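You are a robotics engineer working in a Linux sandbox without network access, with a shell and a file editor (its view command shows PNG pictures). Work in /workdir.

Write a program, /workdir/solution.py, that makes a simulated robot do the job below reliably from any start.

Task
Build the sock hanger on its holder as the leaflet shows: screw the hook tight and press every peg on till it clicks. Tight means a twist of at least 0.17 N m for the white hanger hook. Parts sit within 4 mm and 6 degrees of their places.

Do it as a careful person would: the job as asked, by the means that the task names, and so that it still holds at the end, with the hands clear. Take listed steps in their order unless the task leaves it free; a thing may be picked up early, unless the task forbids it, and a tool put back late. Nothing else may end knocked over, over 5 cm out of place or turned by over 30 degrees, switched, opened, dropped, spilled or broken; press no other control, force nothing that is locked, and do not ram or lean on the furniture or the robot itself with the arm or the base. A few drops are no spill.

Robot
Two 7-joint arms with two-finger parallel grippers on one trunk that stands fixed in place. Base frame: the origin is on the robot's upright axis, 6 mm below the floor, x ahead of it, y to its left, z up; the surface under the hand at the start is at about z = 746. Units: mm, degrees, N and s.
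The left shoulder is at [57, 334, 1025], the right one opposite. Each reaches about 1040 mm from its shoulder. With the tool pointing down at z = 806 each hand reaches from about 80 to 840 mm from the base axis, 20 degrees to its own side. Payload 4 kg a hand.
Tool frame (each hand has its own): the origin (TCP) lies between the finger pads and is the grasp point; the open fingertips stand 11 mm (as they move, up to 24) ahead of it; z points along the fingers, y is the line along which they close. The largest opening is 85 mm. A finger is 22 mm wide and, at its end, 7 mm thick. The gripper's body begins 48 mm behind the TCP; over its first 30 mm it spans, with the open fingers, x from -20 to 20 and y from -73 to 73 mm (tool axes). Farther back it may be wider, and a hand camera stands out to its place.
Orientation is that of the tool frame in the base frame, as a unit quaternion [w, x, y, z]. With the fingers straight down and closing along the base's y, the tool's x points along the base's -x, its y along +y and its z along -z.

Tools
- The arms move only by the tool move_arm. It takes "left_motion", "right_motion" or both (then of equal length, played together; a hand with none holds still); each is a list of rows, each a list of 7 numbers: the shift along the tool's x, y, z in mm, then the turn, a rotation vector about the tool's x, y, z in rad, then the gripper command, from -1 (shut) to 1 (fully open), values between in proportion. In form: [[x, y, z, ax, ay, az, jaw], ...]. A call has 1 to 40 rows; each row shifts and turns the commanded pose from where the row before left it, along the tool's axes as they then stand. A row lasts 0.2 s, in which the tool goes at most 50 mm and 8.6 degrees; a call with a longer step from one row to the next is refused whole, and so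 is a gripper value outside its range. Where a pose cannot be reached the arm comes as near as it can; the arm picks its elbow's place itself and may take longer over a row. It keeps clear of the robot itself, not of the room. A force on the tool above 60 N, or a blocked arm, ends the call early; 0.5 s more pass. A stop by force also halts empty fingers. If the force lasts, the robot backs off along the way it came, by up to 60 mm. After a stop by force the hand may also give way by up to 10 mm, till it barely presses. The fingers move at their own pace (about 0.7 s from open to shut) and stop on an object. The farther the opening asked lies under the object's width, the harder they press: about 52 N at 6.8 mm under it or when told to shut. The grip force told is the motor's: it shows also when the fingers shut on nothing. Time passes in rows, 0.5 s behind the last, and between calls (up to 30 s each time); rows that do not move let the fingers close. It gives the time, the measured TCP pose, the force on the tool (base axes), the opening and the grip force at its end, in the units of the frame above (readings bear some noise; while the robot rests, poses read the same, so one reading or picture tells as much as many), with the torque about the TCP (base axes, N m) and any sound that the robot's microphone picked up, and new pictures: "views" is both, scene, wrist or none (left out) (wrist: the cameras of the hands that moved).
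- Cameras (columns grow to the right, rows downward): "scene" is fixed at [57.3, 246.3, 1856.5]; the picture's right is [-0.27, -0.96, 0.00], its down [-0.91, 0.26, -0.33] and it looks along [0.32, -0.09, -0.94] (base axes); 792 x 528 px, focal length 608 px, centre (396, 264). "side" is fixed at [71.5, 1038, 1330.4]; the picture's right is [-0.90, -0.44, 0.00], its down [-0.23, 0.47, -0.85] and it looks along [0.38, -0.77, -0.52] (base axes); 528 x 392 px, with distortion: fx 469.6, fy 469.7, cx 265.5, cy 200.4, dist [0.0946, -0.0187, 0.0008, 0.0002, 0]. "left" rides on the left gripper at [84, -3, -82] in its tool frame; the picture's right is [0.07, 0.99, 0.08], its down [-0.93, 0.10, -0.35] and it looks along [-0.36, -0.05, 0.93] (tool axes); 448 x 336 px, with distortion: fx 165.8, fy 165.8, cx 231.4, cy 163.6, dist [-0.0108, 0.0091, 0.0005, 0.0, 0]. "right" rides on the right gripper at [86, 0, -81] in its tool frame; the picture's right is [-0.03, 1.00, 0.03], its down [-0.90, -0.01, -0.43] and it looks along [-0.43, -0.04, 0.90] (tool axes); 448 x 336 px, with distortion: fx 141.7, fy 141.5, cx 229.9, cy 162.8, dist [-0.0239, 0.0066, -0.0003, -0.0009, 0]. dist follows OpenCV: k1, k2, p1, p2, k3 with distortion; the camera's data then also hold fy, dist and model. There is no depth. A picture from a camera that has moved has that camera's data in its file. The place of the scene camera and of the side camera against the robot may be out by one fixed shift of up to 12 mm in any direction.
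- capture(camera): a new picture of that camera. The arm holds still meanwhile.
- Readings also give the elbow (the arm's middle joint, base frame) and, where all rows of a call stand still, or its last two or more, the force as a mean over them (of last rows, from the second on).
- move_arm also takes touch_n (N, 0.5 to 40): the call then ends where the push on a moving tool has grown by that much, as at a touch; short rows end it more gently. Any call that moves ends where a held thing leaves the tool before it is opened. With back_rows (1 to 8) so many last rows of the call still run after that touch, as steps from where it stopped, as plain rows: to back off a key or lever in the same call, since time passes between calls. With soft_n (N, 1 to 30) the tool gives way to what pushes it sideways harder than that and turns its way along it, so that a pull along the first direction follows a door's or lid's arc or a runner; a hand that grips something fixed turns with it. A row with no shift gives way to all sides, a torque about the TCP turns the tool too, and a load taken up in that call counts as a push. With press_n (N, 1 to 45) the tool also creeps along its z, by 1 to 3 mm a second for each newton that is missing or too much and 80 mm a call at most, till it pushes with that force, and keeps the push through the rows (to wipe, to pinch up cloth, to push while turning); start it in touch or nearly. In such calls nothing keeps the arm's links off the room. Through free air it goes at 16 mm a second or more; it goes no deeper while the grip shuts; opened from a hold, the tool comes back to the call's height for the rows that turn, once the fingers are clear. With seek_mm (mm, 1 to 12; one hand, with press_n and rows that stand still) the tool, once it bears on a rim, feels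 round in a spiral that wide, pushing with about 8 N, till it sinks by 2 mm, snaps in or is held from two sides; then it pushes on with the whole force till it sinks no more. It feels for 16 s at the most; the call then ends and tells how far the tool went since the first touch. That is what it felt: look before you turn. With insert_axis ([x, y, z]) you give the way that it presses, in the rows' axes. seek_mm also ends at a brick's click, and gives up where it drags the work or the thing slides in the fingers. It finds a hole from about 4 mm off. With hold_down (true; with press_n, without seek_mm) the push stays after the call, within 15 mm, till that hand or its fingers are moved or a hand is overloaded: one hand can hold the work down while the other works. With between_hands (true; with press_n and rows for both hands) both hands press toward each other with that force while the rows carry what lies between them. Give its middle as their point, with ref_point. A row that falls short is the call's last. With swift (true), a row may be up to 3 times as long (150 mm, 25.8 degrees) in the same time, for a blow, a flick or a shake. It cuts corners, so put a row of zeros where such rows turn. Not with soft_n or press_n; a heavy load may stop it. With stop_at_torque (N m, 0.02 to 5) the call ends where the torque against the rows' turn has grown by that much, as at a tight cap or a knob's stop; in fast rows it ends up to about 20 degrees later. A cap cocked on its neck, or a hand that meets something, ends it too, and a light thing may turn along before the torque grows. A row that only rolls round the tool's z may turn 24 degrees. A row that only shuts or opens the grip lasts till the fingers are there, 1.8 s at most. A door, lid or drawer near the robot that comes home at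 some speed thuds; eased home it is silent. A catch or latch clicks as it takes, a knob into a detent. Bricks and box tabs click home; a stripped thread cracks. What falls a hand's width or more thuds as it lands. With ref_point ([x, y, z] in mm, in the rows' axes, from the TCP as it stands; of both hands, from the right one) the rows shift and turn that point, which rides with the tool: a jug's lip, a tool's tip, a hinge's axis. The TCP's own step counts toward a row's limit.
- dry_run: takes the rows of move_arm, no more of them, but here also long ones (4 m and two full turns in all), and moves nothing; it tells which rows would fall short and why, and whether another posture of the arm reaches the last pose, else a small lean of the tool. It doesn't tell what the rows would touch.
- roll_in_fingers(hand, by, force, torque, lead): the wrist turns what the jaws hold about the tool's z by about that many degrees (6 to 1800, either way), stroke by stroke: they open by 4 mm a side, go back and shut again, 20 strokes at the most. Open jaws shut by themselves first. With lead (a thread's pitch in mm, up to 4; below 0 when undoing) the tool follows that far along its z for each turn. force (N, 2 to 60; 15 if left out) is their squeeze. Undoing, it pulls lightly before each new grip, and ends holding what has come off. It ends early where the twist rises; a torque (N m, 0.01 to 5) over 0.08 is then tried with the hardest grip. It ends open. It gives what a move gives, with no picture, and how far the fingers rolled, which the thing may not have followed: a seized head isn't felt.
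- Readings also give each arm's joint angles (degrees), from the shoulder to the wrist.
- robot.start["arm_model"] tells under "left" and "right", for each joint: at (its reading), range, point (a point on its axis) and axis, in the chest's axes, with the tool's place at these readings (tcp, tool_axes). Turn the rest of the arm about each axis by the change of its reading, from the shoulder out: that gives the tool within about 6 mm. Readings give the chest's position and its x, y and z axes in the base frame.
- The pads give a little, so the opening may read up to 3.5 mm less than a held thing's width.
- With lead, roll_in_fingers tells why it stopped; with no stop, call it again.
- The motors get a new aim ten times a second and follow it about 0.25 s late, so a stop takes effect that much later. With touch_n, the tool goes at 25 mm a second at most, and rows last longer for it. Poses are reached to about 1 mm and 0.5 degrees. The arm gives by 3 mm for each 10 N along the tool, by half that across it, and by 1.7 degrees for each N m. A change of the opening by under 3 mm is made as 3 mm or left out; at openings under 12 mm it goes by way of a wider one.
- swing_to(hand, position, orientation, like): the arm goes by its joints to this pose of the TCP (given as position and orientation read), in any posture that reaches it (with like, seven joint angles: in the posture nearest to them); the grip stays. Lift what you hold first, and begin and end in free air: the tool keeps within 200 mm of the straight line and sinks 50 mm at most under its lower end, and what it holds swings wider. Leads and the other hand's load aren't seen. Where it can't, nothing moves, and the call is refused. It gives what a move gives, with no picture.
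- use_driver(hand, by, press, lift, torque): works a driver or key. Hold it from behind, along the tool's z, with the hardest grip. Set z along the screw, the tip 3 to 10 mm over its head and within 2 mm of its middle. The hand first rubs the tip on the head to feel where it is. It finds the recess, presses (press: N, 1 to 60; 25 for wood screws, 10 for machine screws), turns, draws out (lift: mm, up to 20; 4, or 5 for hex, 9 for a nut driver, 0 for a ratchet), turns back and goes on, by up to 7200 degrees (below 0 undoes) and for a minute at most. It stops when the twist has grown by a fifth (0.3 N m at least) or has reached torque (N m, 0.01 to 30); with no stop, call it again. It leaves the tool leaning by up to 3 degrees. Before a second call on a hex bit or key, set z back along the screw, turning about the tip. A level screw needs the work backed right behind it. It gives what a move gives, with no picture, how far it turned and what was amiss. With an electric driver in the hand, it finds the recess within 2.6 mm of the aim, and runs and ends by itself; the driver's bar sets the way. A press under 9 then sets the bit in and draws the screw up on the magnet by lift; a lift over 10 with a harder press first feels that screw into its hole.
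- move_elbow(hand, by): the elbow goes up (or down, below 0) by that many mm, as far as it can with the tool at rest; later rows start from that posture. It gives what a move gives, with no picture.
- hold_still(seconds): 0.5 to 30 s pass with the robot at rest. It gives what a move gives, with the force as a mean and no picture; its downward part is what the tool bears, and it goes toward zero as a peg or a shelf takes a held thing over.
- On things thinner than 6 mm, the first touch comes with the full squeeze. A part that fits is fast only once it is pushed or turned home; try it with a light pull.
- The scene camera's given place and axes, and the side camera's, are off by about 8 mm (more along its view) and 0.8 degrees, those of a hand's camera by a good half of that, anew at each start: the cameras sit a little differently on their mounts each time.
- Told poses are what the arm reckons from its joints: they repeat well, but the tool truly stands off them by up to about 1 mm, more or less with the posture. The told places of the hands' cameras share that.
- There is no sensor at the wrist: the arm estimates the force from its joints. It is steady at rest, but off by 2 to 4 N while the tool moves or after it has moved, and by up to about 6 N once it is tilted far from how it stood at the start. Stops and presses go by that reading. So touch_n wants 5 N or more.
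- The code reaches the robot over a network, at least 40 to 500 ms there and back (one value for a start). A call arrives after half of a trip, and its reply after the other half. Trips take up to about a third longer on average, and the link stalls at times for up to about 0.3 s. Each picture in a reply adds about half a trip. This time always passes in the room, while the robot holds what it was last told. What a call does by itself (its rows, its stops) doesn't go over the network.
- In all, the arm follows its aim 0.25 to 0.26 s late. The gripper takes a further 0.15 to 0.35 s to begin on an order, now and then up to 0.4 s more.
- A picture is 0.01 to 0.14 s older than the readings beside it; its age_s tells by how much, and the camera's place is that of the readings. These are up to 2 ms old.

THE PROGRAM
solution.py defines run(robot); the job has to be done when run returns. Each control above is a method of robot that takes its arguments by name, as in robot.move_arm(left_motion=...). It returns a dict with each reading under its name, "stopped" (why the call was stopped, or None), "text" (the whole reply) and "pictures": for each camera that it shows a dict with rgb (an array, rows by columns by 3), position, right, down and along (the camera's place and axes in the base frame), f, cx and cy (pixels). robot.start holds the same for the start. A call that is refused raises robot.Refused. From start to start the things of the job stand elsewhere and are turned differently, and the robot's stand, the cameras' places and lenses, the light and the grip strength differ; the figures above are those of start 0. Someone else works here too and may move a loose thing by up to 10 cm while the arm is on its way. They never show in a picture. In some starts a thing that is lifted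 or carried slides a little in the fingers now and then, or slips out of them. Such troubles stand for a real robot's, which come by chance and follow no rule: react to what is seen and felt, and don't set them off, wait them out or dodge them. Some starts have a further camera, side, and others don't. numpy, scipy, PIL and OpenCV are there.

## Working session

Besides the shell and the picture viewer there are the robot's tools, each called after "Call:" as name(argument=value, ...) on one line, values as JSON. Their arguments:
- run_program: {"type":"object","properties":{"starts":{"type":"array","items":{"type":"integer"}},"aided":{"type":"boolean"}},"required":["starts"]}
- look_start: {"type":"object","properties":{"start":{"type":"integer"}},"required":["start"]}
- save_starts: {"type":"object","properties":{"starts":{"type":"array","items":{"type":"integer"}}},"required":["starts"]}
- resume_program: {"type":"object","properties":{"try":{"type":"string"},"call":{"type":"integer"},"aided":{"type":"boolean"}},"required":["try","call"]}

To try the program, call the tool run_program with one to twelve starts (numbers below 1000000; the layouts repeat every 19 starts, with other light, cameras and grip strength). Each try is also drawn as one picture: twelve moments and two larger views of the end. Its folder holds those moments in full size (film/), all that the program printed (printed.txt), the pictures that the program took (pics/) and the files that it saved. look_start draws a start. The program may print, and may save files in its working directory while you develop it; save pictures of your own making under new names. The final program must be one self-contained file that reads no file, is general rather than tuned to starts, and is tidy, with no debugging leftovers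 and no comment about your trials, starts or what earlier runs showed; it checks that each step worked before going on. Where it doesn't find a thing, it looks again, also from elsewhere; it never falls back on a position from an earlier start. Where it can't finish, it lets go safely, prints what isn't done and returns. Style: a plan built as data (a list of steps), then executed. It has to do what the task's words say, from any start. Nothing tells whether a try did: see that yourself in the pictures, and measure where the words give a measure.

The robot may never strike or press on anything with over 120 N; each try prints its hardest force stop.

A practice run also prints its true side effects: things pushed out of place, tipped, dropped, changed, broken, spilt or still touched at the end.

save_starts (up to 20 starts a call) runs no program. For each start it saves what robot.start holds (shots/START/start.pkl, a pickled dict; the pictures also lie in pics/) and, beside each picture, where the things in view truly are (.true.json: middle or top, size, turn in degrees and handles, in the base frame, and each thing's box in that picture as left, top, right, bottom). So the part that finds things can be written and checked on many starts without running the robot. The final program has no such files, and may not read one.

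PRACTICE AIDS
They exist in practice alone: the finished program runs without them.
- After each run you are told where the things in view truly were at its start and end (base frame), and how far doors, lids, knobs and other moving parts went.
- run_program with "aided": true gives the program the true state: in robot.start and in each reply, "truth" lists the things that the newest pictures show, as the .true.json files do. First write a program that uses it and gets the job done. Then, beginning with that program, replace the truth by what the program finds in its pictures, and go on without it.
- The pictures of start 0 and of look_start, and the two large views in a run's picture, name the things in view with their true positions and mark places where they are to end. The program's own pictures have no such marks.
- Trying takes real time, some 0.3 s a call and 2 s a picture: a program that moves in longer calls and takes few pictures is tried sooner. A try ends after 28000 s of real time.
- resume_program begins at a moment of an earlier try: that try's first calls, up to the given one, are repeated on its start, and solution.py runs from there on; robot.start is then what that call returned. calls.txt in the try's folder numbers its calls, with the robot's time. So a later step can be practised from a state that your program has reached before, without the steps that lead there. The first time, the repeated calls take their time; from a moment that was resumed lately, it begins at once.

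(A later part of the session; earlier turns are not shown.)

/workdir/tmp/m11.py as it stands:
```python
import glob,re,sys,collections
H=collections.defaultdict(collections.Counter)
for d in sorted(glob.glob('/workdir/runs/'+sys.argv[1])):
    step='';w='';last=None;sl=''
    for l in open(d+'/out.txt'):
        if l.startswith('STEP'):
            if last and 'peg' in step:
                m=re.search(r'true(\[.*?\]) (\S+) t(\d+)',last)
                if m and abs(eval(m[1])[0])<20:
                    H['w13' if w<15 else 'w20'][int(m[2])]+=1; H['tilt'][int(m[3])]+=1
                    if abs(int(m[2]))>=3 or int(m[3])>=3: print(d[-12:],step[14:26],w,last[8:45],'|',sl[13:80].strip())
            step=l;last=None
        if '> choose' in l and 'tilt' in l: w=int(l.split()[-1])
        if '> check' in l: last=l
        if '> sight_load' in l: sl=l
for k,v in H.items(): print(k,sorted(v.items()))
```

```bash
cd /workdir && ls runs | tail -30 && wc -c src/*.py && cat src/85_work.py
```

```text
035_start94
035_start95
035_start96
035_start97
035_start98
035_start99
036_start103
036_start105
036_start106
036_start107
036_start108
036_start109
036_start110
036_start111
036_start112
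036_start113
036_start114
036_start115
037_start120
037_start121
037_start122
037_start123
037_start124
037_start125
037_start126
037_start127
037_start128
037_start129
037_start130
037_start131
  2407 src/10_geom.py
  5809 src/20_kin.py
  8802 src/25_shapes.py
  5584 src/30_pic.py
  7213 src/40_fit.py
  4571 src/50_holder.py
  3385 src/55_leaflet.py
  5090 src/60_find.py
 10864 src/65_bench.py
  5281 src/70_rig.py
 11289 src/75_move.py
 16284 src/80_plan.py
 22547 src/85_work.py
 10029 src/90_job.py
119155 total
# ---------------------------------------------------------------- taking, fitting, pressing and screwing

ABOVE = {"arm": 30.0, "hook": 15.0, "peg": 14.0}
ENTERED = {"arm": 2.0, "hook": 4.0, "peg": 4.0}
PIN_IN_MOUTH, PIN_TOUCHED = 8.2, 11.0
TAPS = circle(1.7, 0, 6)[[0, 3, 1, 4, 2, 5]]
SLIDING = [1.5, 1.5, 0.2, 0.3, 2, 0.5]
STEADYING, NOT_TIPPING, PRESSING = 10.0, 16.0, 48.0
TIGHT, TWIST_STOP, MOST_TWIST, TWIST_PER_DEGREE, PITCH = 0.33, 0.32, 0.56, 0.12, 3.0
SLOT_PLAY, OFF_POST = 3.1, 3.9


class Fitter:
    """The hands' work on one part at a time. `latest` is the carry last begun, and `way_back` undoes it."""

    def __init__(self, planner):
        self.planner, self.mover, self.rig, self.bench = planner, planner.mover, planner.mover.rig, planner.bench
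        self.latest = self.way_back = None

    def hover(self, carry):
        """Go to just above a grasp; gives the picture from there."""
        self.latest, tool = carry, carry.thing.pose @ carry.grasp.pose
        self.rig.grip(carry.hand, carry.grasp.opening)
        self.mover.approach(carry.hand, shift(z=HOVER) @ tool, tool)
        return self.rig.capture(carry.hand)

    def confirm(self, thing, shot):
        """Measure a loose thing in a close picture."""
        bench, before, count = self.bench, thing.pose, len(self.bench.things)
        views = bench.views([shot], thing)
        sureness = rating(thing, views, LYING, [6, 4, 2.5, 1.5])
        swapped = Thing(thing.name, thing.shape, thing.colour, upright(thing.middle, 180) @ shift(*-thing.middle) @ thing.pose)
        if thing.name == "arm" and (other := rating(swapped, views, LYING, [6, 4, 2.5, 1.5])) > sureness:
            thing.pose, sureness = swapped.pose, other
        changed = max(apart(before, thing.pose)) > 6
        if sureness < (0.8 if changed else 0.45) or thing.name == "arm" and filled(thing, views) < 0.75:
            bench.forget(thing)
        bench.forget_moved(shot, thing)
        if changed or len(bench.things) < count:
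            raise Trouble(f"the {thing.name} or a thing near it is not where it was seen")

    def holds(self, carry):
        return abs(self.rig.gap(carry.hand) - carry.grasp.width) < 2.5

    def seize(self, carry):
        """Go down to a grasp and shut the fingers; gives the tool's pose."""
        rig, hand, tool = self.rig, carry.hand, carry.thing.pose @ carry.grasp.pose
        self.mover.line(hand, shift(z=HOVER - 12) @ tool, tool, step=5, rest=1, touch_n=9)
        rig.grip(hand, SHUT)
        if not self.holds(carry):
            raise Trouble(f"the fingers shut to {rig.gap(hand):.1f} mm, which is not the {carry.thing.name}'s width")
        return tool

    def pick(self, carry):
        """Take a part from where it lies, or out of the other hand."""
        rig, mover, (thing, _, hand, grasp), giver = self.rig, self.mover, carry, OTHER[carry.hand]
        self.confirm(thing, self.hover(carry))
        self.seize(carry)
        self.way_back = carry._replace(seat=self.bench.spot(thing.pose))
        mover.loads[hand] = thing, inverse(rig.pose(hand)) @ thing.pose
        if mover.loads.pop(giver, None):
            self.way_back = self.planner.clearing(thing, hand, grasp, self.bench.spots(thing))[1]
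            rig.grip(giver, rig.gap(giver) + 2 * PLAY)
            mover.line(giver, rig.aim[giver] @ shift(z=-BACKING), step=12)
        self.lift(hand)

    def lift(self, hand):
        """Lift a gripped part with a light pull at most. A peg on an arm is led round it, lest a wing hook under it."""
        rig, thing, start = self.rig, self.mover.loads[hand][0], self.rig.pose(hand)
        thing.pose = self.load_pose(hand)
        way = [shift(z=np.clip(self.bench.table + 330 - start[2, 3], 0, LIFT[thing.name])) @ start]
        if perch := self.bench.perch(thing):
            rise = (thing.pose - perch.pose)[2, 3]
            way = [self.tool_for(hand, perch.pose @ shift(0, y, max(z, rise))) for y, z in ((0, 2), (0, 11), (-5, 20), (-5, 100))]
        if rig.move(hand, way, step=5, angle=4, touch_n=10):
            self.way_back = None
            self.bench.forget(thing)
            if rig.gap(hand) < 2:
                raise Trouble(f"the {thing.name} has left the fingers")
            rig.move(hand, [start], step=5, touch_n=20)
            raise Trouble(f"the {thing.name} holds fast")

    def follow(self, hand, way):
        """Go along a narrow way till something is touched; tells at which of its poses the hand is."""
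        self.rig.move(hand, way, step=8, rest=2, touch_n=11)
        return np.argmin([apart(self.rig.pose(hand), pose)[0] for pose in way])

    def draw_out(self, carry):
        """Reach into a tight place and bring a part out; if something is in the way, come out empty."""
        rig, (thing, _, hand, grasp), (way_in, way_out) = self.rig, carry, carry.grasp.ways
        rig.grip(hand, grasp.opening)
        self.mover.approach(hand, way_in[0], way_in[-1], way_out[-1])
        rest = way_in[self.follow(hand, way_in)::-1]
        if apart(rig.pose(hand), way_in[-1])[0] < 4:
            rig.grip(hand, SHUT)
            rest = way_out[self.follow(hand, way_out):]
            if len(rest) == 1 and rig.gap(hand) > 2:
                self.mover.loads[hand] = thing, inverse(grasp.pose)
                self.way_back = self.planner.clearing(thing, hand, grasp, self.bench.spots(thing))[1]
                return
            rig.grip(hand, grasp.opening)
        rig.move(hand, rest, step=8)
        self.bench.forget(thing)
        raise Trouble(f"the {thing.name} did not come out")

    def shove(self, thing):
        """Push a part out of a tight place with shut fingers or with a borrowed peg."""
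        rig, (carry, way) = self.rig, self.planner.shove(thing)
        if carry.thing:
            self.pick(carry)
        rig.grip(carry.hand, SHUT)
        self.mover.approach(carry.hand, way[0], *way[-2:])
        rig.move(carry.hand, way[self.follow(carry.hand, way)::-1], step=8)
        self.bench.forget(thing)
        if carry.thing:
            self.lay_down(carry)

    def load_pose(self, hand):
        return self.rig.pose(hand) @ self.mover.loads[hand][1]

    def tool_for(self, hand, pose):
        """The tool's pose that puts its load at a pose."""
        return pose @ inverse(self.mover.loads[hand][1])

    def sight_load(self, hand, doubt=False):
        """See how the part sits in the fingers; if it seems to have slid, the other hand looks too. Gives the picture."""
        rig, bench, (thing, held) = self.rig, self.bench, self.mover.loads[hand]
        if rig.gap(hand) < 2:
            raise Trouble(f"the {thing.name} has left the fingers")
        shot = rig.capture(hand)
        thing.pose, pads = shot.tool @ held, shot.tool @ shift(z=17)
        pose, share = refine(thing, bench.views([shot], thing), SLIDING, [8, 5, 3, 2, 1.5], pads)
        doubt = doubt or share < 0.4 or max(apart(pose, thing.pose)) > 1.8
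        if doubt and (sides := self.side_views(OTHER[hand], thing, pads[:3, 1])):
            thing.pose, _ = refine(thing, bench.views(sides, thing), [4, 0.5, 4, 0.5, 5, 0.5], [9, 6, 4, 2.5], pads)
            pose, share = refine(thing, bench.views(sides + [shot], thing), [1.5, 1, 1.5, 0.5, 2, 0.5], [3, 2, 1.5], pads)
            self.mover.park(OTHER[hand])
        else:
            pose = between(thing.pose, pose, 0.6)
        if share > 0.3:
            self.mover.loads[hand] = thing, inverse(shot.tool) @ pose
        return shot

    def side_views(self, hand, thing, axis, count=2):
        """Pictures of a thing from the side, as nearly along an axis as the hand gets."""
        home, shots = unit((self.rig.arms[hand].shoulder - thing.middle) * [1, 1, 0]), []
        self.rig.grip(hand, OPEN)
        for way in sorted(circle(1, 0, 24 // count), key=lambda way: -abs(way @ axis) - way @ home)[:6]:
            if len(shots) < count:
                shots += self.mover.look(hand, thing.middle, 240, wrap(heading(way) - heading(home)), 55 * way)
        return shots

    def sight(self, thing, shots):
        """Where the hub or a fitted arm lies as these pictures have it, or None if they don't show it."""
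        bench = self.bench

        def features(shot, pose):
            if thing is bench.hub:
                return [hub_edges(shot, pose, bench.kit)]
            return [(*outline(shot, placed(pose, thing.shape.solids)), thing.colour)]

        pose, spreads, reaches = thing.pose, [1, 1, 1], [5, 3, 2, 1.5]
        if thing.name == "arm":
            pose, spreads, reaches = bench.swivel(0, 0, bench.skew(thing)) @ thing.seat.pose, [1, 1, 2], [9] + reaches
        values, share = adjust(features, lambda values: bench.swivel(*values) @ pose, spreads, bench.views(shots, thing), reaches)
        if share < 0.45:
            return None
        if thing.name == "arm":
            bench.displace(thing, bench.swivel(*values) @ pose @ inverse(thing.pose))
        return bench.swivel(*values) @ pose

    def sight_seat(self, seat, shot):
        pose = self.sight(seat.parent, [shot])
        if seat.parent.name == "arm" and abs(self.bench.skew(seat.parent)) > OFF_POST:
            raise Trouble("an arm has dropped off its post")
        return seat.pose if pose is None else pose @ seat.offset

    def bring(self, carry):
        """Take the part to just over its seat; a peg's body has to pass beside the arm."""
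        mover, hand, name, seat = self.mover, carry.hand, carry.thing.name, carry.seat.pose
        mover.approach(hand, *strokes(name, self.tool_for(hand, seat)))
        if name == "peg":
            if abs(carry.grasp.pose[1, 1]) < 0.5:
                self.sight_load(hand)
            mover.line(hand, *(self.tool_for(hand, seat @ shift(0, -5, rise)) for rise in (90, 24)), step=12)
        mover.line(hand, self.tool_for(hand, shift(z=ABOVE[name]) @ seat), step=10, rest=2)

    def lower(self, carry, seat):
        """Let the part down into its seat, feeling for it if need be; tells whether it has gone in.

        A pin that has met the mouth of the peg's cap leads it in under a light push. Otherwise it is felt for by taps
        round it, since rubbing on it would drag the arm off its post.
        """
        rig, hand, name = self.rig, carry.hand, carry.thing.name
        idle, gap, on_pin = rig.force(hand)[2], rig.gap(hand), carry.seat.parent.name == "arm"

        def rise():
            return (self.load_pose(hand) - seat)[2, 3]

        def is_short():
            return rise() > ENTERED[name] and not rig.clicked() and rig.gap(hand) > max(gap - 2.5, 2)

        def descend(aim, top):
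            rig.move(hand, [self.tool_for(hand, shift(z=z) @ aim) for z in (top, -5)], step=2, touch_n=6)

        descend(seat, max(rise(), ABOVE[name]) - 2)
        for tap in TAPS if on_pin else ():
            if is_short() and rise() < PIN_IN_MOUTH * self.bench.kit.scale:
                rig.shift(hand, self.press(hand, NOT_TIPPING, rise() - 2))
            if is_short() and rise() < PIN_TOUCHED:
                rig.shift(hand, 5 * Z)
                descend(seat @ shift(*tap), rise())
        if is_short() and carry.seat.parent is self.bench.hub:
            rig.stay(hand, 5, press_n=10, seek_mm=4, insert_axis=(-rig.aim[hand][2, :3]).tolist())
        entered = rig.clicked() or -3.5 < rise() < ENTERED[name]
        for _ in range(4):
            if (excess := rig.force(hand)[2] - idle) > 3.5:
                rig.shift(hand, excess / 3 * Z)
        return entered

    def press(self, hand, most, depth=3.0):
        """Push down bit by bit, yielding sideways, till it clicks or takes `most` newtons; gives the shift that ends the push."""
        rig = self.rig
        start, idle, sent = rig.pose(hand), rig.force(hand), np.zeros(3)
        for _ in range(30):
            force, moved = rig.force(hand) - idle, (rig.pose(hand) - start)[:3, 3]
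            if rig.clicked() or force[2] + 4 > most or moved[2] < -depth:
                break
            step = np.r_[force[:2] / 3 - moved[:2] / 2, -2]
            sent += step
            if rig.shift(hand, step):
                return np.zeros(3)
        return moved - sent

    def straighten(self, hand, seat):
        """With a peg on its pin: set it straight, and by it the arm over its post."""
        arm, held = seat.parent, self.load_pose(hand)
        meant = arm.seat.pose @ seat.offset
        pose = meant @ shift(*apply(inverse(meant), held[:3, 3]) * [1, 0, 1])
        if max(apart(pose, held)) > 1.5:
            self.rig.move(hand, [self.tool_for(hand, pose)], step=1.5, angle=1.5, touch_n=10)
            self.bench.displace(arm, arm.seat.pose @ inverse(arm.pose))

    def poke(self, pegs):
        """Set a free hand's shut fingers on the cap of one of these fitted pegs; gives that hand."""
        carry = self.planner.hold(pegs, POKES)
        self.check(carry.thing, self.hover(carry))
        hand, tool = carry.hand, carry.thing.pose @ carry.grasp.pose
        self.mover.line(hand, shift(z=12) @ tool, step=10, rest=1)
        self.mover.leaning.add(hand)
        self.rig.move(hand, [shift(z=-7) @ tool], step=2, touch_n=6)
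        if abs((self.rig.pose(hand) - tool)[2, 3] - 0.5) > 5:
            raise Trouble("the fingers did not meet the peg's cap at its height")
        return hand

    def press_on(self, hand, seat):
        """Press a peg till it clicks. Where that would tip the hanger, the other hand holds its far side down."""
        rig, tips = self.rig, self.bench.overhangs(seat)
        rig.shift(hand, self.press(hand, NOT_TIPPING if tips else PRESSING))
        if tips and not rig.clicked():
            helper = self.poke([peg for peg in self.bench.named("peg")
                                if peg.seat and peg.seat.clicked and peg.pose[:3, 0] @ seat.pose[:3, 0] < 0])
            release = self.press(helper, STEADYING)
            rig.shift(hand, self.press(hand, PRESSING))
            rig.shift(helper, release)
            self.let_go(helper)

    def place(self, carry):
        """Put the part that the hand holds into its seat; if it does not go home, see how it sits and begin anew."""
        rig, (thing, seat, hand, _) = self.rig, carry
        for _ in range(3):
            self.bring(carry)
            rig.sounds.clear()
            entered = self.lower(carry, self.sight_seat(seat, self.sight_load(hand)))
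            if entered and thing.name == "peg" and self.holds(carry) and not rig.clicked():
                self.straighten(hand, seat)
                self.press_on(hand, seat)
            if not self.holds(carry) and not rig.clicked():
                self.way_back = None
                self.bench.forget(thing)
                raise Trouble(f"the {thing.name} has slipped from the fingers at its seat")
            if rig.clicked() or entered and thing.name != "peg":
                break
            self.sight_seat(seat, self.sight_load(hand, doubt=True))
            thing.pose = self.load_pose(hand)
            if entered and thing.sits_in(seat):
                break
            self.lift(hand)
        else:
            raise Trouble(f"the {thing.name} does not go in")
        thing.pose, thing.seat, seat.clicked, self.way_back = self.load_pose(hand), seat, rig.clicked(), None
        self.let_go(hand)
        self.check(thing, rig.capture(hand))

    def lay_down(self, carry):
        """Put the part that the hand holds down on a spot, to be looked for there."""
        rig, (thing, spot, hand, _) = self.rig, carry
        self.mover.approach(hand, *strokes(thing.name, self.tool_for(hand, spot.pose)))
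        rig.sounds.clear()
        self.lower(carry, spot.pose)
        thing.pose, self.way_back = self.load_pose(hand), None
        self.let_go(hand)
        self.bench.forget(thing)

    def hold_out(self, carry):
        """Hold a part upright in the air, and see with the other hand how it sits in the fingers."""
        bench, (thing, spot, hand, _) = self.bench, carry
        tool = self.tool_for(hand, spot.pose)
        self.mover.approach(hand, tool, tool @ shift(z=-BACKING))
        thing.pose = self.load_pose(hand)
        views = bench.views(self.side_views(OTHER[hand], thing, Z, 3), thing)
        poses = [thing.pose] + poses_along(thing.shape, apply(thing.pose, thing.shape.bulk))
        tried = [Thing(thing.name, thing.shape, thing.colour, pose) for pose in poses]
        ratings = [rating(other, views, ANYHOW, [8, 6, 4, 3, 2, 1.5]) for other in tried]
        if max(ratings) < 0.5:
            raise Trouble(f"the {thing.name} is not seen in the fingers")
        thing.pose = tried[np.argmax(ratings)].pose
        self.mover.loads[hand] = thing, inverse(self.rig.pose(hand)) @ thing.pose

    def carry_out(self, carry):
        if not carry.hand:
            self.shove(carry.thing)
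            return
        (self.draw_out if carry.grasp.ways else self.pick)(carry)
        if carry.seat.parent is not self.bench.stand:
            self.place(carry)
        elif carry.seat.pose[2, 3] > self.bench.hub.pose[2, 3] + AMPLE:
            self.hold_out(carry)
        else:
            self.lay_down(carry)

    def let_go(self, hand):
        rig = self.rig
        self.mover.loads.pop(hand, None)
        self.mover.leaning.discard(hand)
        if rig.opening[hand] == SHUT and rig.gap(hand) > 2:
            rig.grip(hand, min(rig.gap(hand) + PLAY, OPEN))
        rig.move(hand, [shift(z=rise) @ rig.aim[hand] for rise in (4, 12, HOVER)], step=15, rest=2)

    def check(self, thing, shot):
        """See that a part sits in its seat; a click is proof enough."""
        seat = thing.seat
        if thing.name == "peg":
            self.sight(seat.parent, [shot])
        if not seat.clicked:
            thing.pose, share = refine(thing, self.bench.views([shot], thing), [1, 1, 1, 1, 1, 2], [5, 3, 2, 1.5])
            if share < 0.35:
                self.bench.forget(thing)
                raise Trouble(f"the {thing.name} is not seen in its seat")
            if not thing.sits_in(seat):
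                self.bench.forget(thing)
                raise Trouble("the {} seems {:.1f} mm and {:.0f} degrees off its seat".format(thing.name, *apart(thing.pose, seat.pose)))
        if thing.name != "hook":
            thing.pose = seat.pose

    def press_home(self, peg):
        """Press a peg that sits loose on its pin with shut fingers."""
        self.rig.sounds.clear()
        hand = self.poke([peg])
        self.press_on(hand, peg.seat)
        peg.seat.clicked = self.rig.clicked()
        self.let_go(hand)
        if not peg.seat.clicked:
            peg.seat = None
            raise Trouble("the peg does not click")

    def square(self, arm):
        """Take hold of a fitted arm and set it over its post; unless others are caught beside theirs, turn them back by it."""
        bench, carry = self.bench, self.planner.hold([arm], grasps(self.bench.kit, "arm"))
        self.sight(arm, [self.hover(carry)])
        tool, skew, others = self.seize(carry), bench.skew(arm), [bench.skew(other) for other in bench.named("arm") if other is not arm]
        along = abs(np.median(others)) > 1 and np.abs(others).max() < OFF_POST
        beyond, back = (bench.swivel(0, 0, -skew - extra) for extra in (along * np.copysign(SLOT_PLAY, np.median(others)), 0))
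        lifted = [shift(z=1.5 if abs(skew) < OFF_POST else 4) @ pose for pose in (tool, tool, beyond @ tool, back @ tool, back @ tool)]
        self.rig.move(carry.hand, lifted + [back @ tool], step=1.5, rest=1, touch_n=12)
        bench.displace(arm, back)
        self.let_go(carry.hand)

    def screw(self, hook):
        """Turn the hook home stroke by stroke, the last ones short, lest the hub give way and turn the arms off their posts."""
        rig, mover, size = self.rig, self.mover, self.bench.kit.scale
        top = shift(z=(Kit.RING_HEIGHT + Kit.RING_RADIUS) * size + 11) @ FINGERS_DOWN
        hub = self.bench.hub.pose[:3, 3]

        def height():
            return max(hook.pose[2, 3] - hub[2], 0)

        def tool(angle, rise=0.0):
            return upright(hub + (height() + rise) * Z, angle) @ top

        def ease(hand):
            """The cost of a hand's work, and the tool's yaw at which its wrist is not rolled."""
            level = heading(hub - rig.arms[hand].shoulder)
            return mover.best(hand, [tool(level, 35), tool(level)])[1] + 0.4 * (hand in mover.parked), level, hand

        _, level, hand = min(map(ease, HANDS))
        rig.grip(hand, 30)
        twist, firm, limit = 0.0, 0, TWIST_STOP
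        for _ in range(10):
            yaw = level + 35 + wrap(heading(hook.pose[:3, 0]) - level - 35, 180)
            mover.approach(hand, tool(yaw, 35), tool(yaw))
            mover.line(hand, tool(yaw), step=5, rest=1, touch_n=9)
            for _ in range(30):
                if height() > 4.5 * size:
                    angle, pace, most = 360, 6, limit + 0.08
                elif twist < 0.12:
                    angle, pace, most = 36, 1, limit
                else:
                    angle, pace, most = max(TIGHT + 0.06 - twist, 0.04) / TWIST_PER_DEGREE, 1, MOST_TWIST
                turned, twist = self.twist(hand, min(angle, yaw - level + 90), pace, most)
                yaw, hook.pose = yaw - turned, hook.pose @ upright(-turned / 360 * PITCH * Z, -turned)
                firm = firm + 1 if twist > TIGHT else 0
                limit = min(limit + 0.04 * (turned < 12 and twist < 0.12), MOST_TWIST)
                if firm == 2 or yaw < level - 85:
                    break
            mover.line(hand, tool(yaw, 35))
            if firm == 2:
                break
        if firm < 2 or height() > 3.5:
            raise Trouble("the hook does not come down tight")
        hook.pose[2, 3] = hub[2]

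    def twist(self, hand, angle, pace, most):
        """Grip the hook, turn it and let go; tells how far it went and the twist that was let off at the end."""
        rig = self.rig
        rig.grip(hand, SHUT)
        if abs(rig.gap(hand) - 2 * Kit.WIRE * self.bench.kit.scale) > 2.5:
            raise Trouble("the fingers did not find the hook")
        start = rig.pose(hand)
        path = [rig.aim[hand] @ upright(part / 360 * PITCH * Z, part) for part in (angle / 3, 2 * angle / 3, angle)]
        rig.move(hand, path, angle=pace, stop_at_torque=float(most))
        rig.stay(hand, 3)
        turned, twist = (heading((inverse(start) @ rig.pose(hand))[:3, 0]) + 20) % 360 - 20, rig.twist(hand)
        rig.grip(hand, 30)
        rig.stay(hand, 3)
        return turned, twist - rig.twist(hand)
```

```bash
cd /workdir && cat src/90_job.py && OMP_NUM_THREADS=1 python tmp/m11.py '037*'
```

```text
# ---------------------------------------------------------------- the job

class Job:
    """The steps of the work. Each may be called again after trouble."""

    def __init__(self, robot):
        self.rig = Rig(robot)
        self.shots = [self.rig.shot(camera, picture) for camera, picture in robot.start["pictures"].items()]
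        self.bench = self.mover = self.planner = self.fitter = self.colours = None
        self.holders, self.attempt = [], 0

    def find_holder(self):
        rig = self.rig
        if self.attempt:
            for hand in HANDS:
                aside = upright([330 + 60 * self.attempt, 330 * SIDE[hand], NOMINAL_TABLE + 420], 0) @ FINGERS_DOWN
                rig.swing(hand, aside, rig.arms[hand].best([aside])[0])
            self.shots = [rig.capture(shot.name) for shot in self.shots]
        self.bench = Bench(shift(*spot_holder(self.shots)), 1.0, self.shots)
        unknown = Shape([box(-280, 300, -600, 600, 0, 5)], grain=20)
        self.bench.things.append(Thing("all that may stand about", unknown, "white", self.bench.hub.pose))
        self.mover, self.shots = Mover(rig, self.bench), []

    def survey(self, hand):
        """Look at the leaflet, at the holder from all sides, which also trues the camera, and at the hand's side of the table."""
        rig, bench, look = self.rig, self.bench, self.mover.look
        hub, side, way = bench.hub.pose[:3, 3], SIDE[hand], -np.copysign(1, rig.joints(hand)[6])
        home = heading(rig.arms[hand].shoulder - hub) + 12 * self.attempt
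        shots = look(hand, apply(bench.face, [-40 * side, 140, 0]), 290, 150 * way, -35 * bench.leaflet.pose[:3, 0])
        round_hub = [shot for roll, bearing, lean in [(135, 70, 22), (45, 25, 22), (-45, -25, 22), (-135, -70, 22), (-70, 0, 0)]
                     for shot in look(hand, hub, 220, roll * way, lean * turn((home + bearing) * Z)[:3, 0])]
        pose, scale, fix, share = measure_holder(round_hub, hub)
        if share < 0.75:
            raise Trouble("the holder's outline does not fit the pictures")
        rig.fix[hand], bench.hub.pose = fix, pose
        self.holders.append((pose, scale))
        for shot in shots + round_hub:
            shot.pose = shot.told @ fix
        self.shots += shots + round_hub + self.look_over(hand)

    def look_over(self, hand):
        places = [(-60, 230), (150, 230), (150, 430), (-60, 430)]
        return [shot for x, y in places for shot in
                self.mover.look(hand, self.bench.hub.pose[:3, 3] + [x, SIDE[hand] * y, -80], 330, 50 * wrap(self.attempt, 3))]

    def read_leaflet(self):
        if self.attempt:
            self.shots += self.mover.look(HANDS[self.attempt % 2], apply(self.bench.face, [0, 100, 0]), 230, 90,
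                                          -35 * self.bench.leaflet.pose[:3, 0])
        poses, scales = zip(*self.holders)
        self.bench = Bench(between(poses[0], poses[-1], 0.5), np.mean(scales), self.shots)
        self.colours = peg_colours(self.shots, self.bench.face)
        self.bench.take_stock(self.shots)
        self.bench.leads += self.bench.traces(self.shots)
        self.mover.bench = self.bench
        self.planner = Planner(self.mover)
        self.fitter = Fitter(self.planner)

    def inspect(self, place):
        """Search close pictures of a place from all sides."""
        shots = []
        for hand in sorted(HANDS, key=lambda hand: -SIDE[hand] * place[1]):
            if len(shots) < 3:
                self.rig.grip(hand, OPEN)
                home = heading(self.rig.arms[hand].shoulder - place)
                for bearing in np.r_[-115, -40, 40, 115] + 15 * wrap(self.attempt, 3):
                    shots += self.mover.look(hand, place, 240, bearing, 38 * turn((home + bearing) * Z)[:3, 0])
        if shots:
            self.bench.search_round(place, shots)

    def follow_leads(self):
        leads, self.bench.leads, done = self.bench.leads, [], []
        for lead in leads:
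            if self.bench.missing() and all(np.linalg.norm(lead - other) > 90 for other in done):
                self.inspect(lead)
                done.append(lead)

    def find_parts(self):
        """Look for what is missing: where it was lost, then all over the table, then wherever its colour shows."""
        bench, shots = self.bench, []
        self.follow_leads()
        for hand in sorted(HANDS, key=self.mover.parked.__contains__):
            if bench.missing():
                self.rig.grip(hand, OPEN)
                shots += self.look_over(hand)
                if shots:
                    bench.take_stock(shots)
        if shots:
            bench.leads += bench.traces(shots)
            self.follow_leads()
        if bench.missing():
            raise Trouble("not found: " + ", ".join(f"{count} {name}" for name, _, count in bench.missing()))

    def fit(self, name, colour, count):
        """Carry parts of a kind to their seats till `count` of them are there."""
        for _ in range(8):
            self.find_parts()
            things = self.bench.named(name, colour)
            loose = [thing for thing in things if not thing.seat]
            if len(things) - len(loose) >= count:
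                return
            self.fitter.carry_out(self.planner.choose(loose, self.bench.free_seats(colour)))
        raise Trouble(f"the {name} does not get to its seat")

    def screw_hook(self):
        if self.attempt:
            for hook in self.bench.named("hook"):
                self.bench.forget(hook)
        self.fit("hook", "plastic", 1)
        self.fitter.screw(*self.bench.named("hook"))

    def square_hanger(self):
        """Screwing and pressing turn the hanger a little on its holder: set the arms back over the posts."""
        bench, arms = self.bench, self.bench.named("arm")
        for _ in range(9):
            hand = min(HANDS, key=self.mover.parked.__contains__) if self.attempt < 2 else HANDS[self.attempt % 2]
            self.rig.grip(hand, OPEN)
            shots = [shot for roll in (60, -60) for shot in self.mover.look(hand, bench.hub.pose[:3, 3], 270, roll + 15 * self.attempt)]
            if not shots or sum(self.fitter.sight(arm, shots) is None for arm in arms) > 2:
                raise Trouble("the arms are not seen in their places")
            worst = max(arms, key=lambda arm: abs(bench.skew(arm)))
            if abs(bench.skew(worst)) < min(1.8 + 0.4 * self.attempt, 3):
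                return
            self.fitter.square(worst)

    def fit_peg(self, pin, count):
        bench, colour = self.bench, self.colours[pin]
        bench.seats.setdefault(colour, [Seat(arm, bench.kit.peg_seat(pin)) for arm in bench.named("arm")])
        if max(abs(bench.skew(arm)) for arm in bench.named("arm")) > OFF_POST - 0.5:
            self.find_parts()
            self.square_hanger()
        self.fit("peg", colour, count)
        for peg in bench.named("peg", colour):
            if peg.seat and not peg.seat.clicked:
                self.fitter.press_home(peg)

    def withdraw(self):
        for hand in HANDS if self.mover else ():
            self.mover.park(hand)

    def recover(self):
        """After trouble: put back what is still held, and bring the hands clear."""
        rig, mover, fitter = self.rig, self.mover, self.fitter
        if not fitter:
            return
        for hand in list(mover.leaning):
            fitter.let_go(hand)
        if back := fitter.way_back:
            back.thing.pose = fitter.load_pose(back.hand)
            if rig.gap(back.hand) > 2:
                fitter.lift(back.hand)
                fitter.lay_down(back)
            fitter.way_back = None
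            self.bench.forget(back.thing)
        if fitter.latest:
            self.planner.blame(fitter.latest)
            if not fitter.latest.thing.seat:
                self.bench.forget(fitter.latest.thing)
        for hand in sorted(set(HANDS) - mover.parked):
            fitter.let_go(hand)

    def set_down(self):
        """Lower what could not be put back onto whatever is below it."""
        for hand in list(self.mover.loads) if self.mover else ():
            self.rig.move(hand, [shift(z=-400) @ self.rig.aim[hand]], step=5, touch_n=6)
            self.fitter.let_go(hand)


Step = namedtuple("Step", "what do arguments", defaults=[()])
ATTEMPTS = 8
POOR_PICTURE = (ValueError, IndexError, cv2.error)  # how a fit ends that has nothing to go by

PLAN = [
    Step("find the holder", Job.find_holder),
    *(Step(f"look round with the {hand} hand", Job.survey, (hand,)) for hand in HANDS),
    Step("read the leaflet", Job.read_leaflet),
    Step("find all parts", Job.find_parts),
    *(Step(f"fit arm {count}", Job.fit, ("arm", "teal", count)) for count in range(1, 7)),
    Step("set the hook on the hub", Job.fit, ("hook", "plastic", 1)),
    Step("screw the hook tight", Job.screw_hook),
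    Step("square the hanger for the inner pegs", Job.square_hanger),
    *(Step(f"press on inner peg {count}", Job.fit_peg, (0, count)) for count in range(1, 7)),
    Step("square the hanger for the outer pegs", Job.square_hanger),
    *(Step(f"press on outer peg {count}", Job.fit_peg, (1, count)) for count in range(1, 7)),
    Step("leave the hanger square on its holder", Job.square_hanger),
    Step("take the hands away", Job.withdraw),
]
GIVING_UP = [Job.recover, Job.set_down, Job.withdraw]


def run(robot):
    job, mishaps = Job(robot), (Trouble, robot.Refused, *POOR_PICTURE)
    for number, step in enumerate(PLAN):
        for job.attempt in range(ATTEMPTS):
            try:
                if job.attempt:
                    job.recover()
                step.do(job, *step.arguments)
                break
            except mishaps as trouble:
                print(f"Could not {step.what} yet: {trouble}")
        else:
            for action in GIVING_UP:
                with suppress(*mishaps):
                    action(job)
            print("Not done: " + "; ".join(step.what for step in PLAN[number:]))
            return
    print("The hanger is built.")
037_start120 outer peg 2  20  true[-0.3, 1.3, 0.1] -3 t2 [-0.5, -0 | true[-0.5, 0.2, -0.1] -2 t1 [0.1, -0.2, -0.0, -0.0, 0.3, 0.0] q0.7
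037_start122 inner peg 5  19  true[0.0, 1.0, 0.8] -6 t0 [-0.3, 0.2 | true[0.0, 1.0, 1.2] -4 t2 [0.0, 0.2, -0.0, -0.0, 0.6, 0.0] q0.72
037_start122 outer peg 5  19  true[1.4, 0.9, -0.2] 9 t1 [0.2, -0.1 | true[-0.4, 0.4, 0.5] 8 t0 [-0.8, 0.1, -0.0, 0.0, 1.6, -0.0] q0.89
037_start125 inner peg 3  13  true[0.9, 2.2, 1.9] 4 t3 [-0.5, 0.7, | true[-0.0, 0.1, 1.6] 2 t3 [-0.5, -0.0, -0.0, -0.0, -0.1, 0.0] q0.5
037_start125 outer peg 2  20  true[-1.9, 1.0, -0.1] -17 t1 [-0.2,  | true[-0.0, 0.4, 0.1] -17 t4 [1.0, 0.2, 0.0, -0.0, 1.3, -0.0] q0.55
037_start127 inner peg 6  19  true[2.0, -0.2, -0.8] 3 t1 [0.3, -0. | true[-1.7, -0.9, 6.3] 0 t1 [-1.6, 0.6, -0.0, -0.0, -2.7, 0.0] q0.3
w20 [(-17, 1), (-6, 1), (-3, 1), (-2, 3), (-1, 18), (0, 24), (1, 27), (2, 5), (3, 1), (9, 1)]
tilt [(0, 66), (1, 16), (2, 10), (3, 1)]
w13 [(-1, 3), (0, 4), (1, 2), (2, 1), (4, 1)]
```

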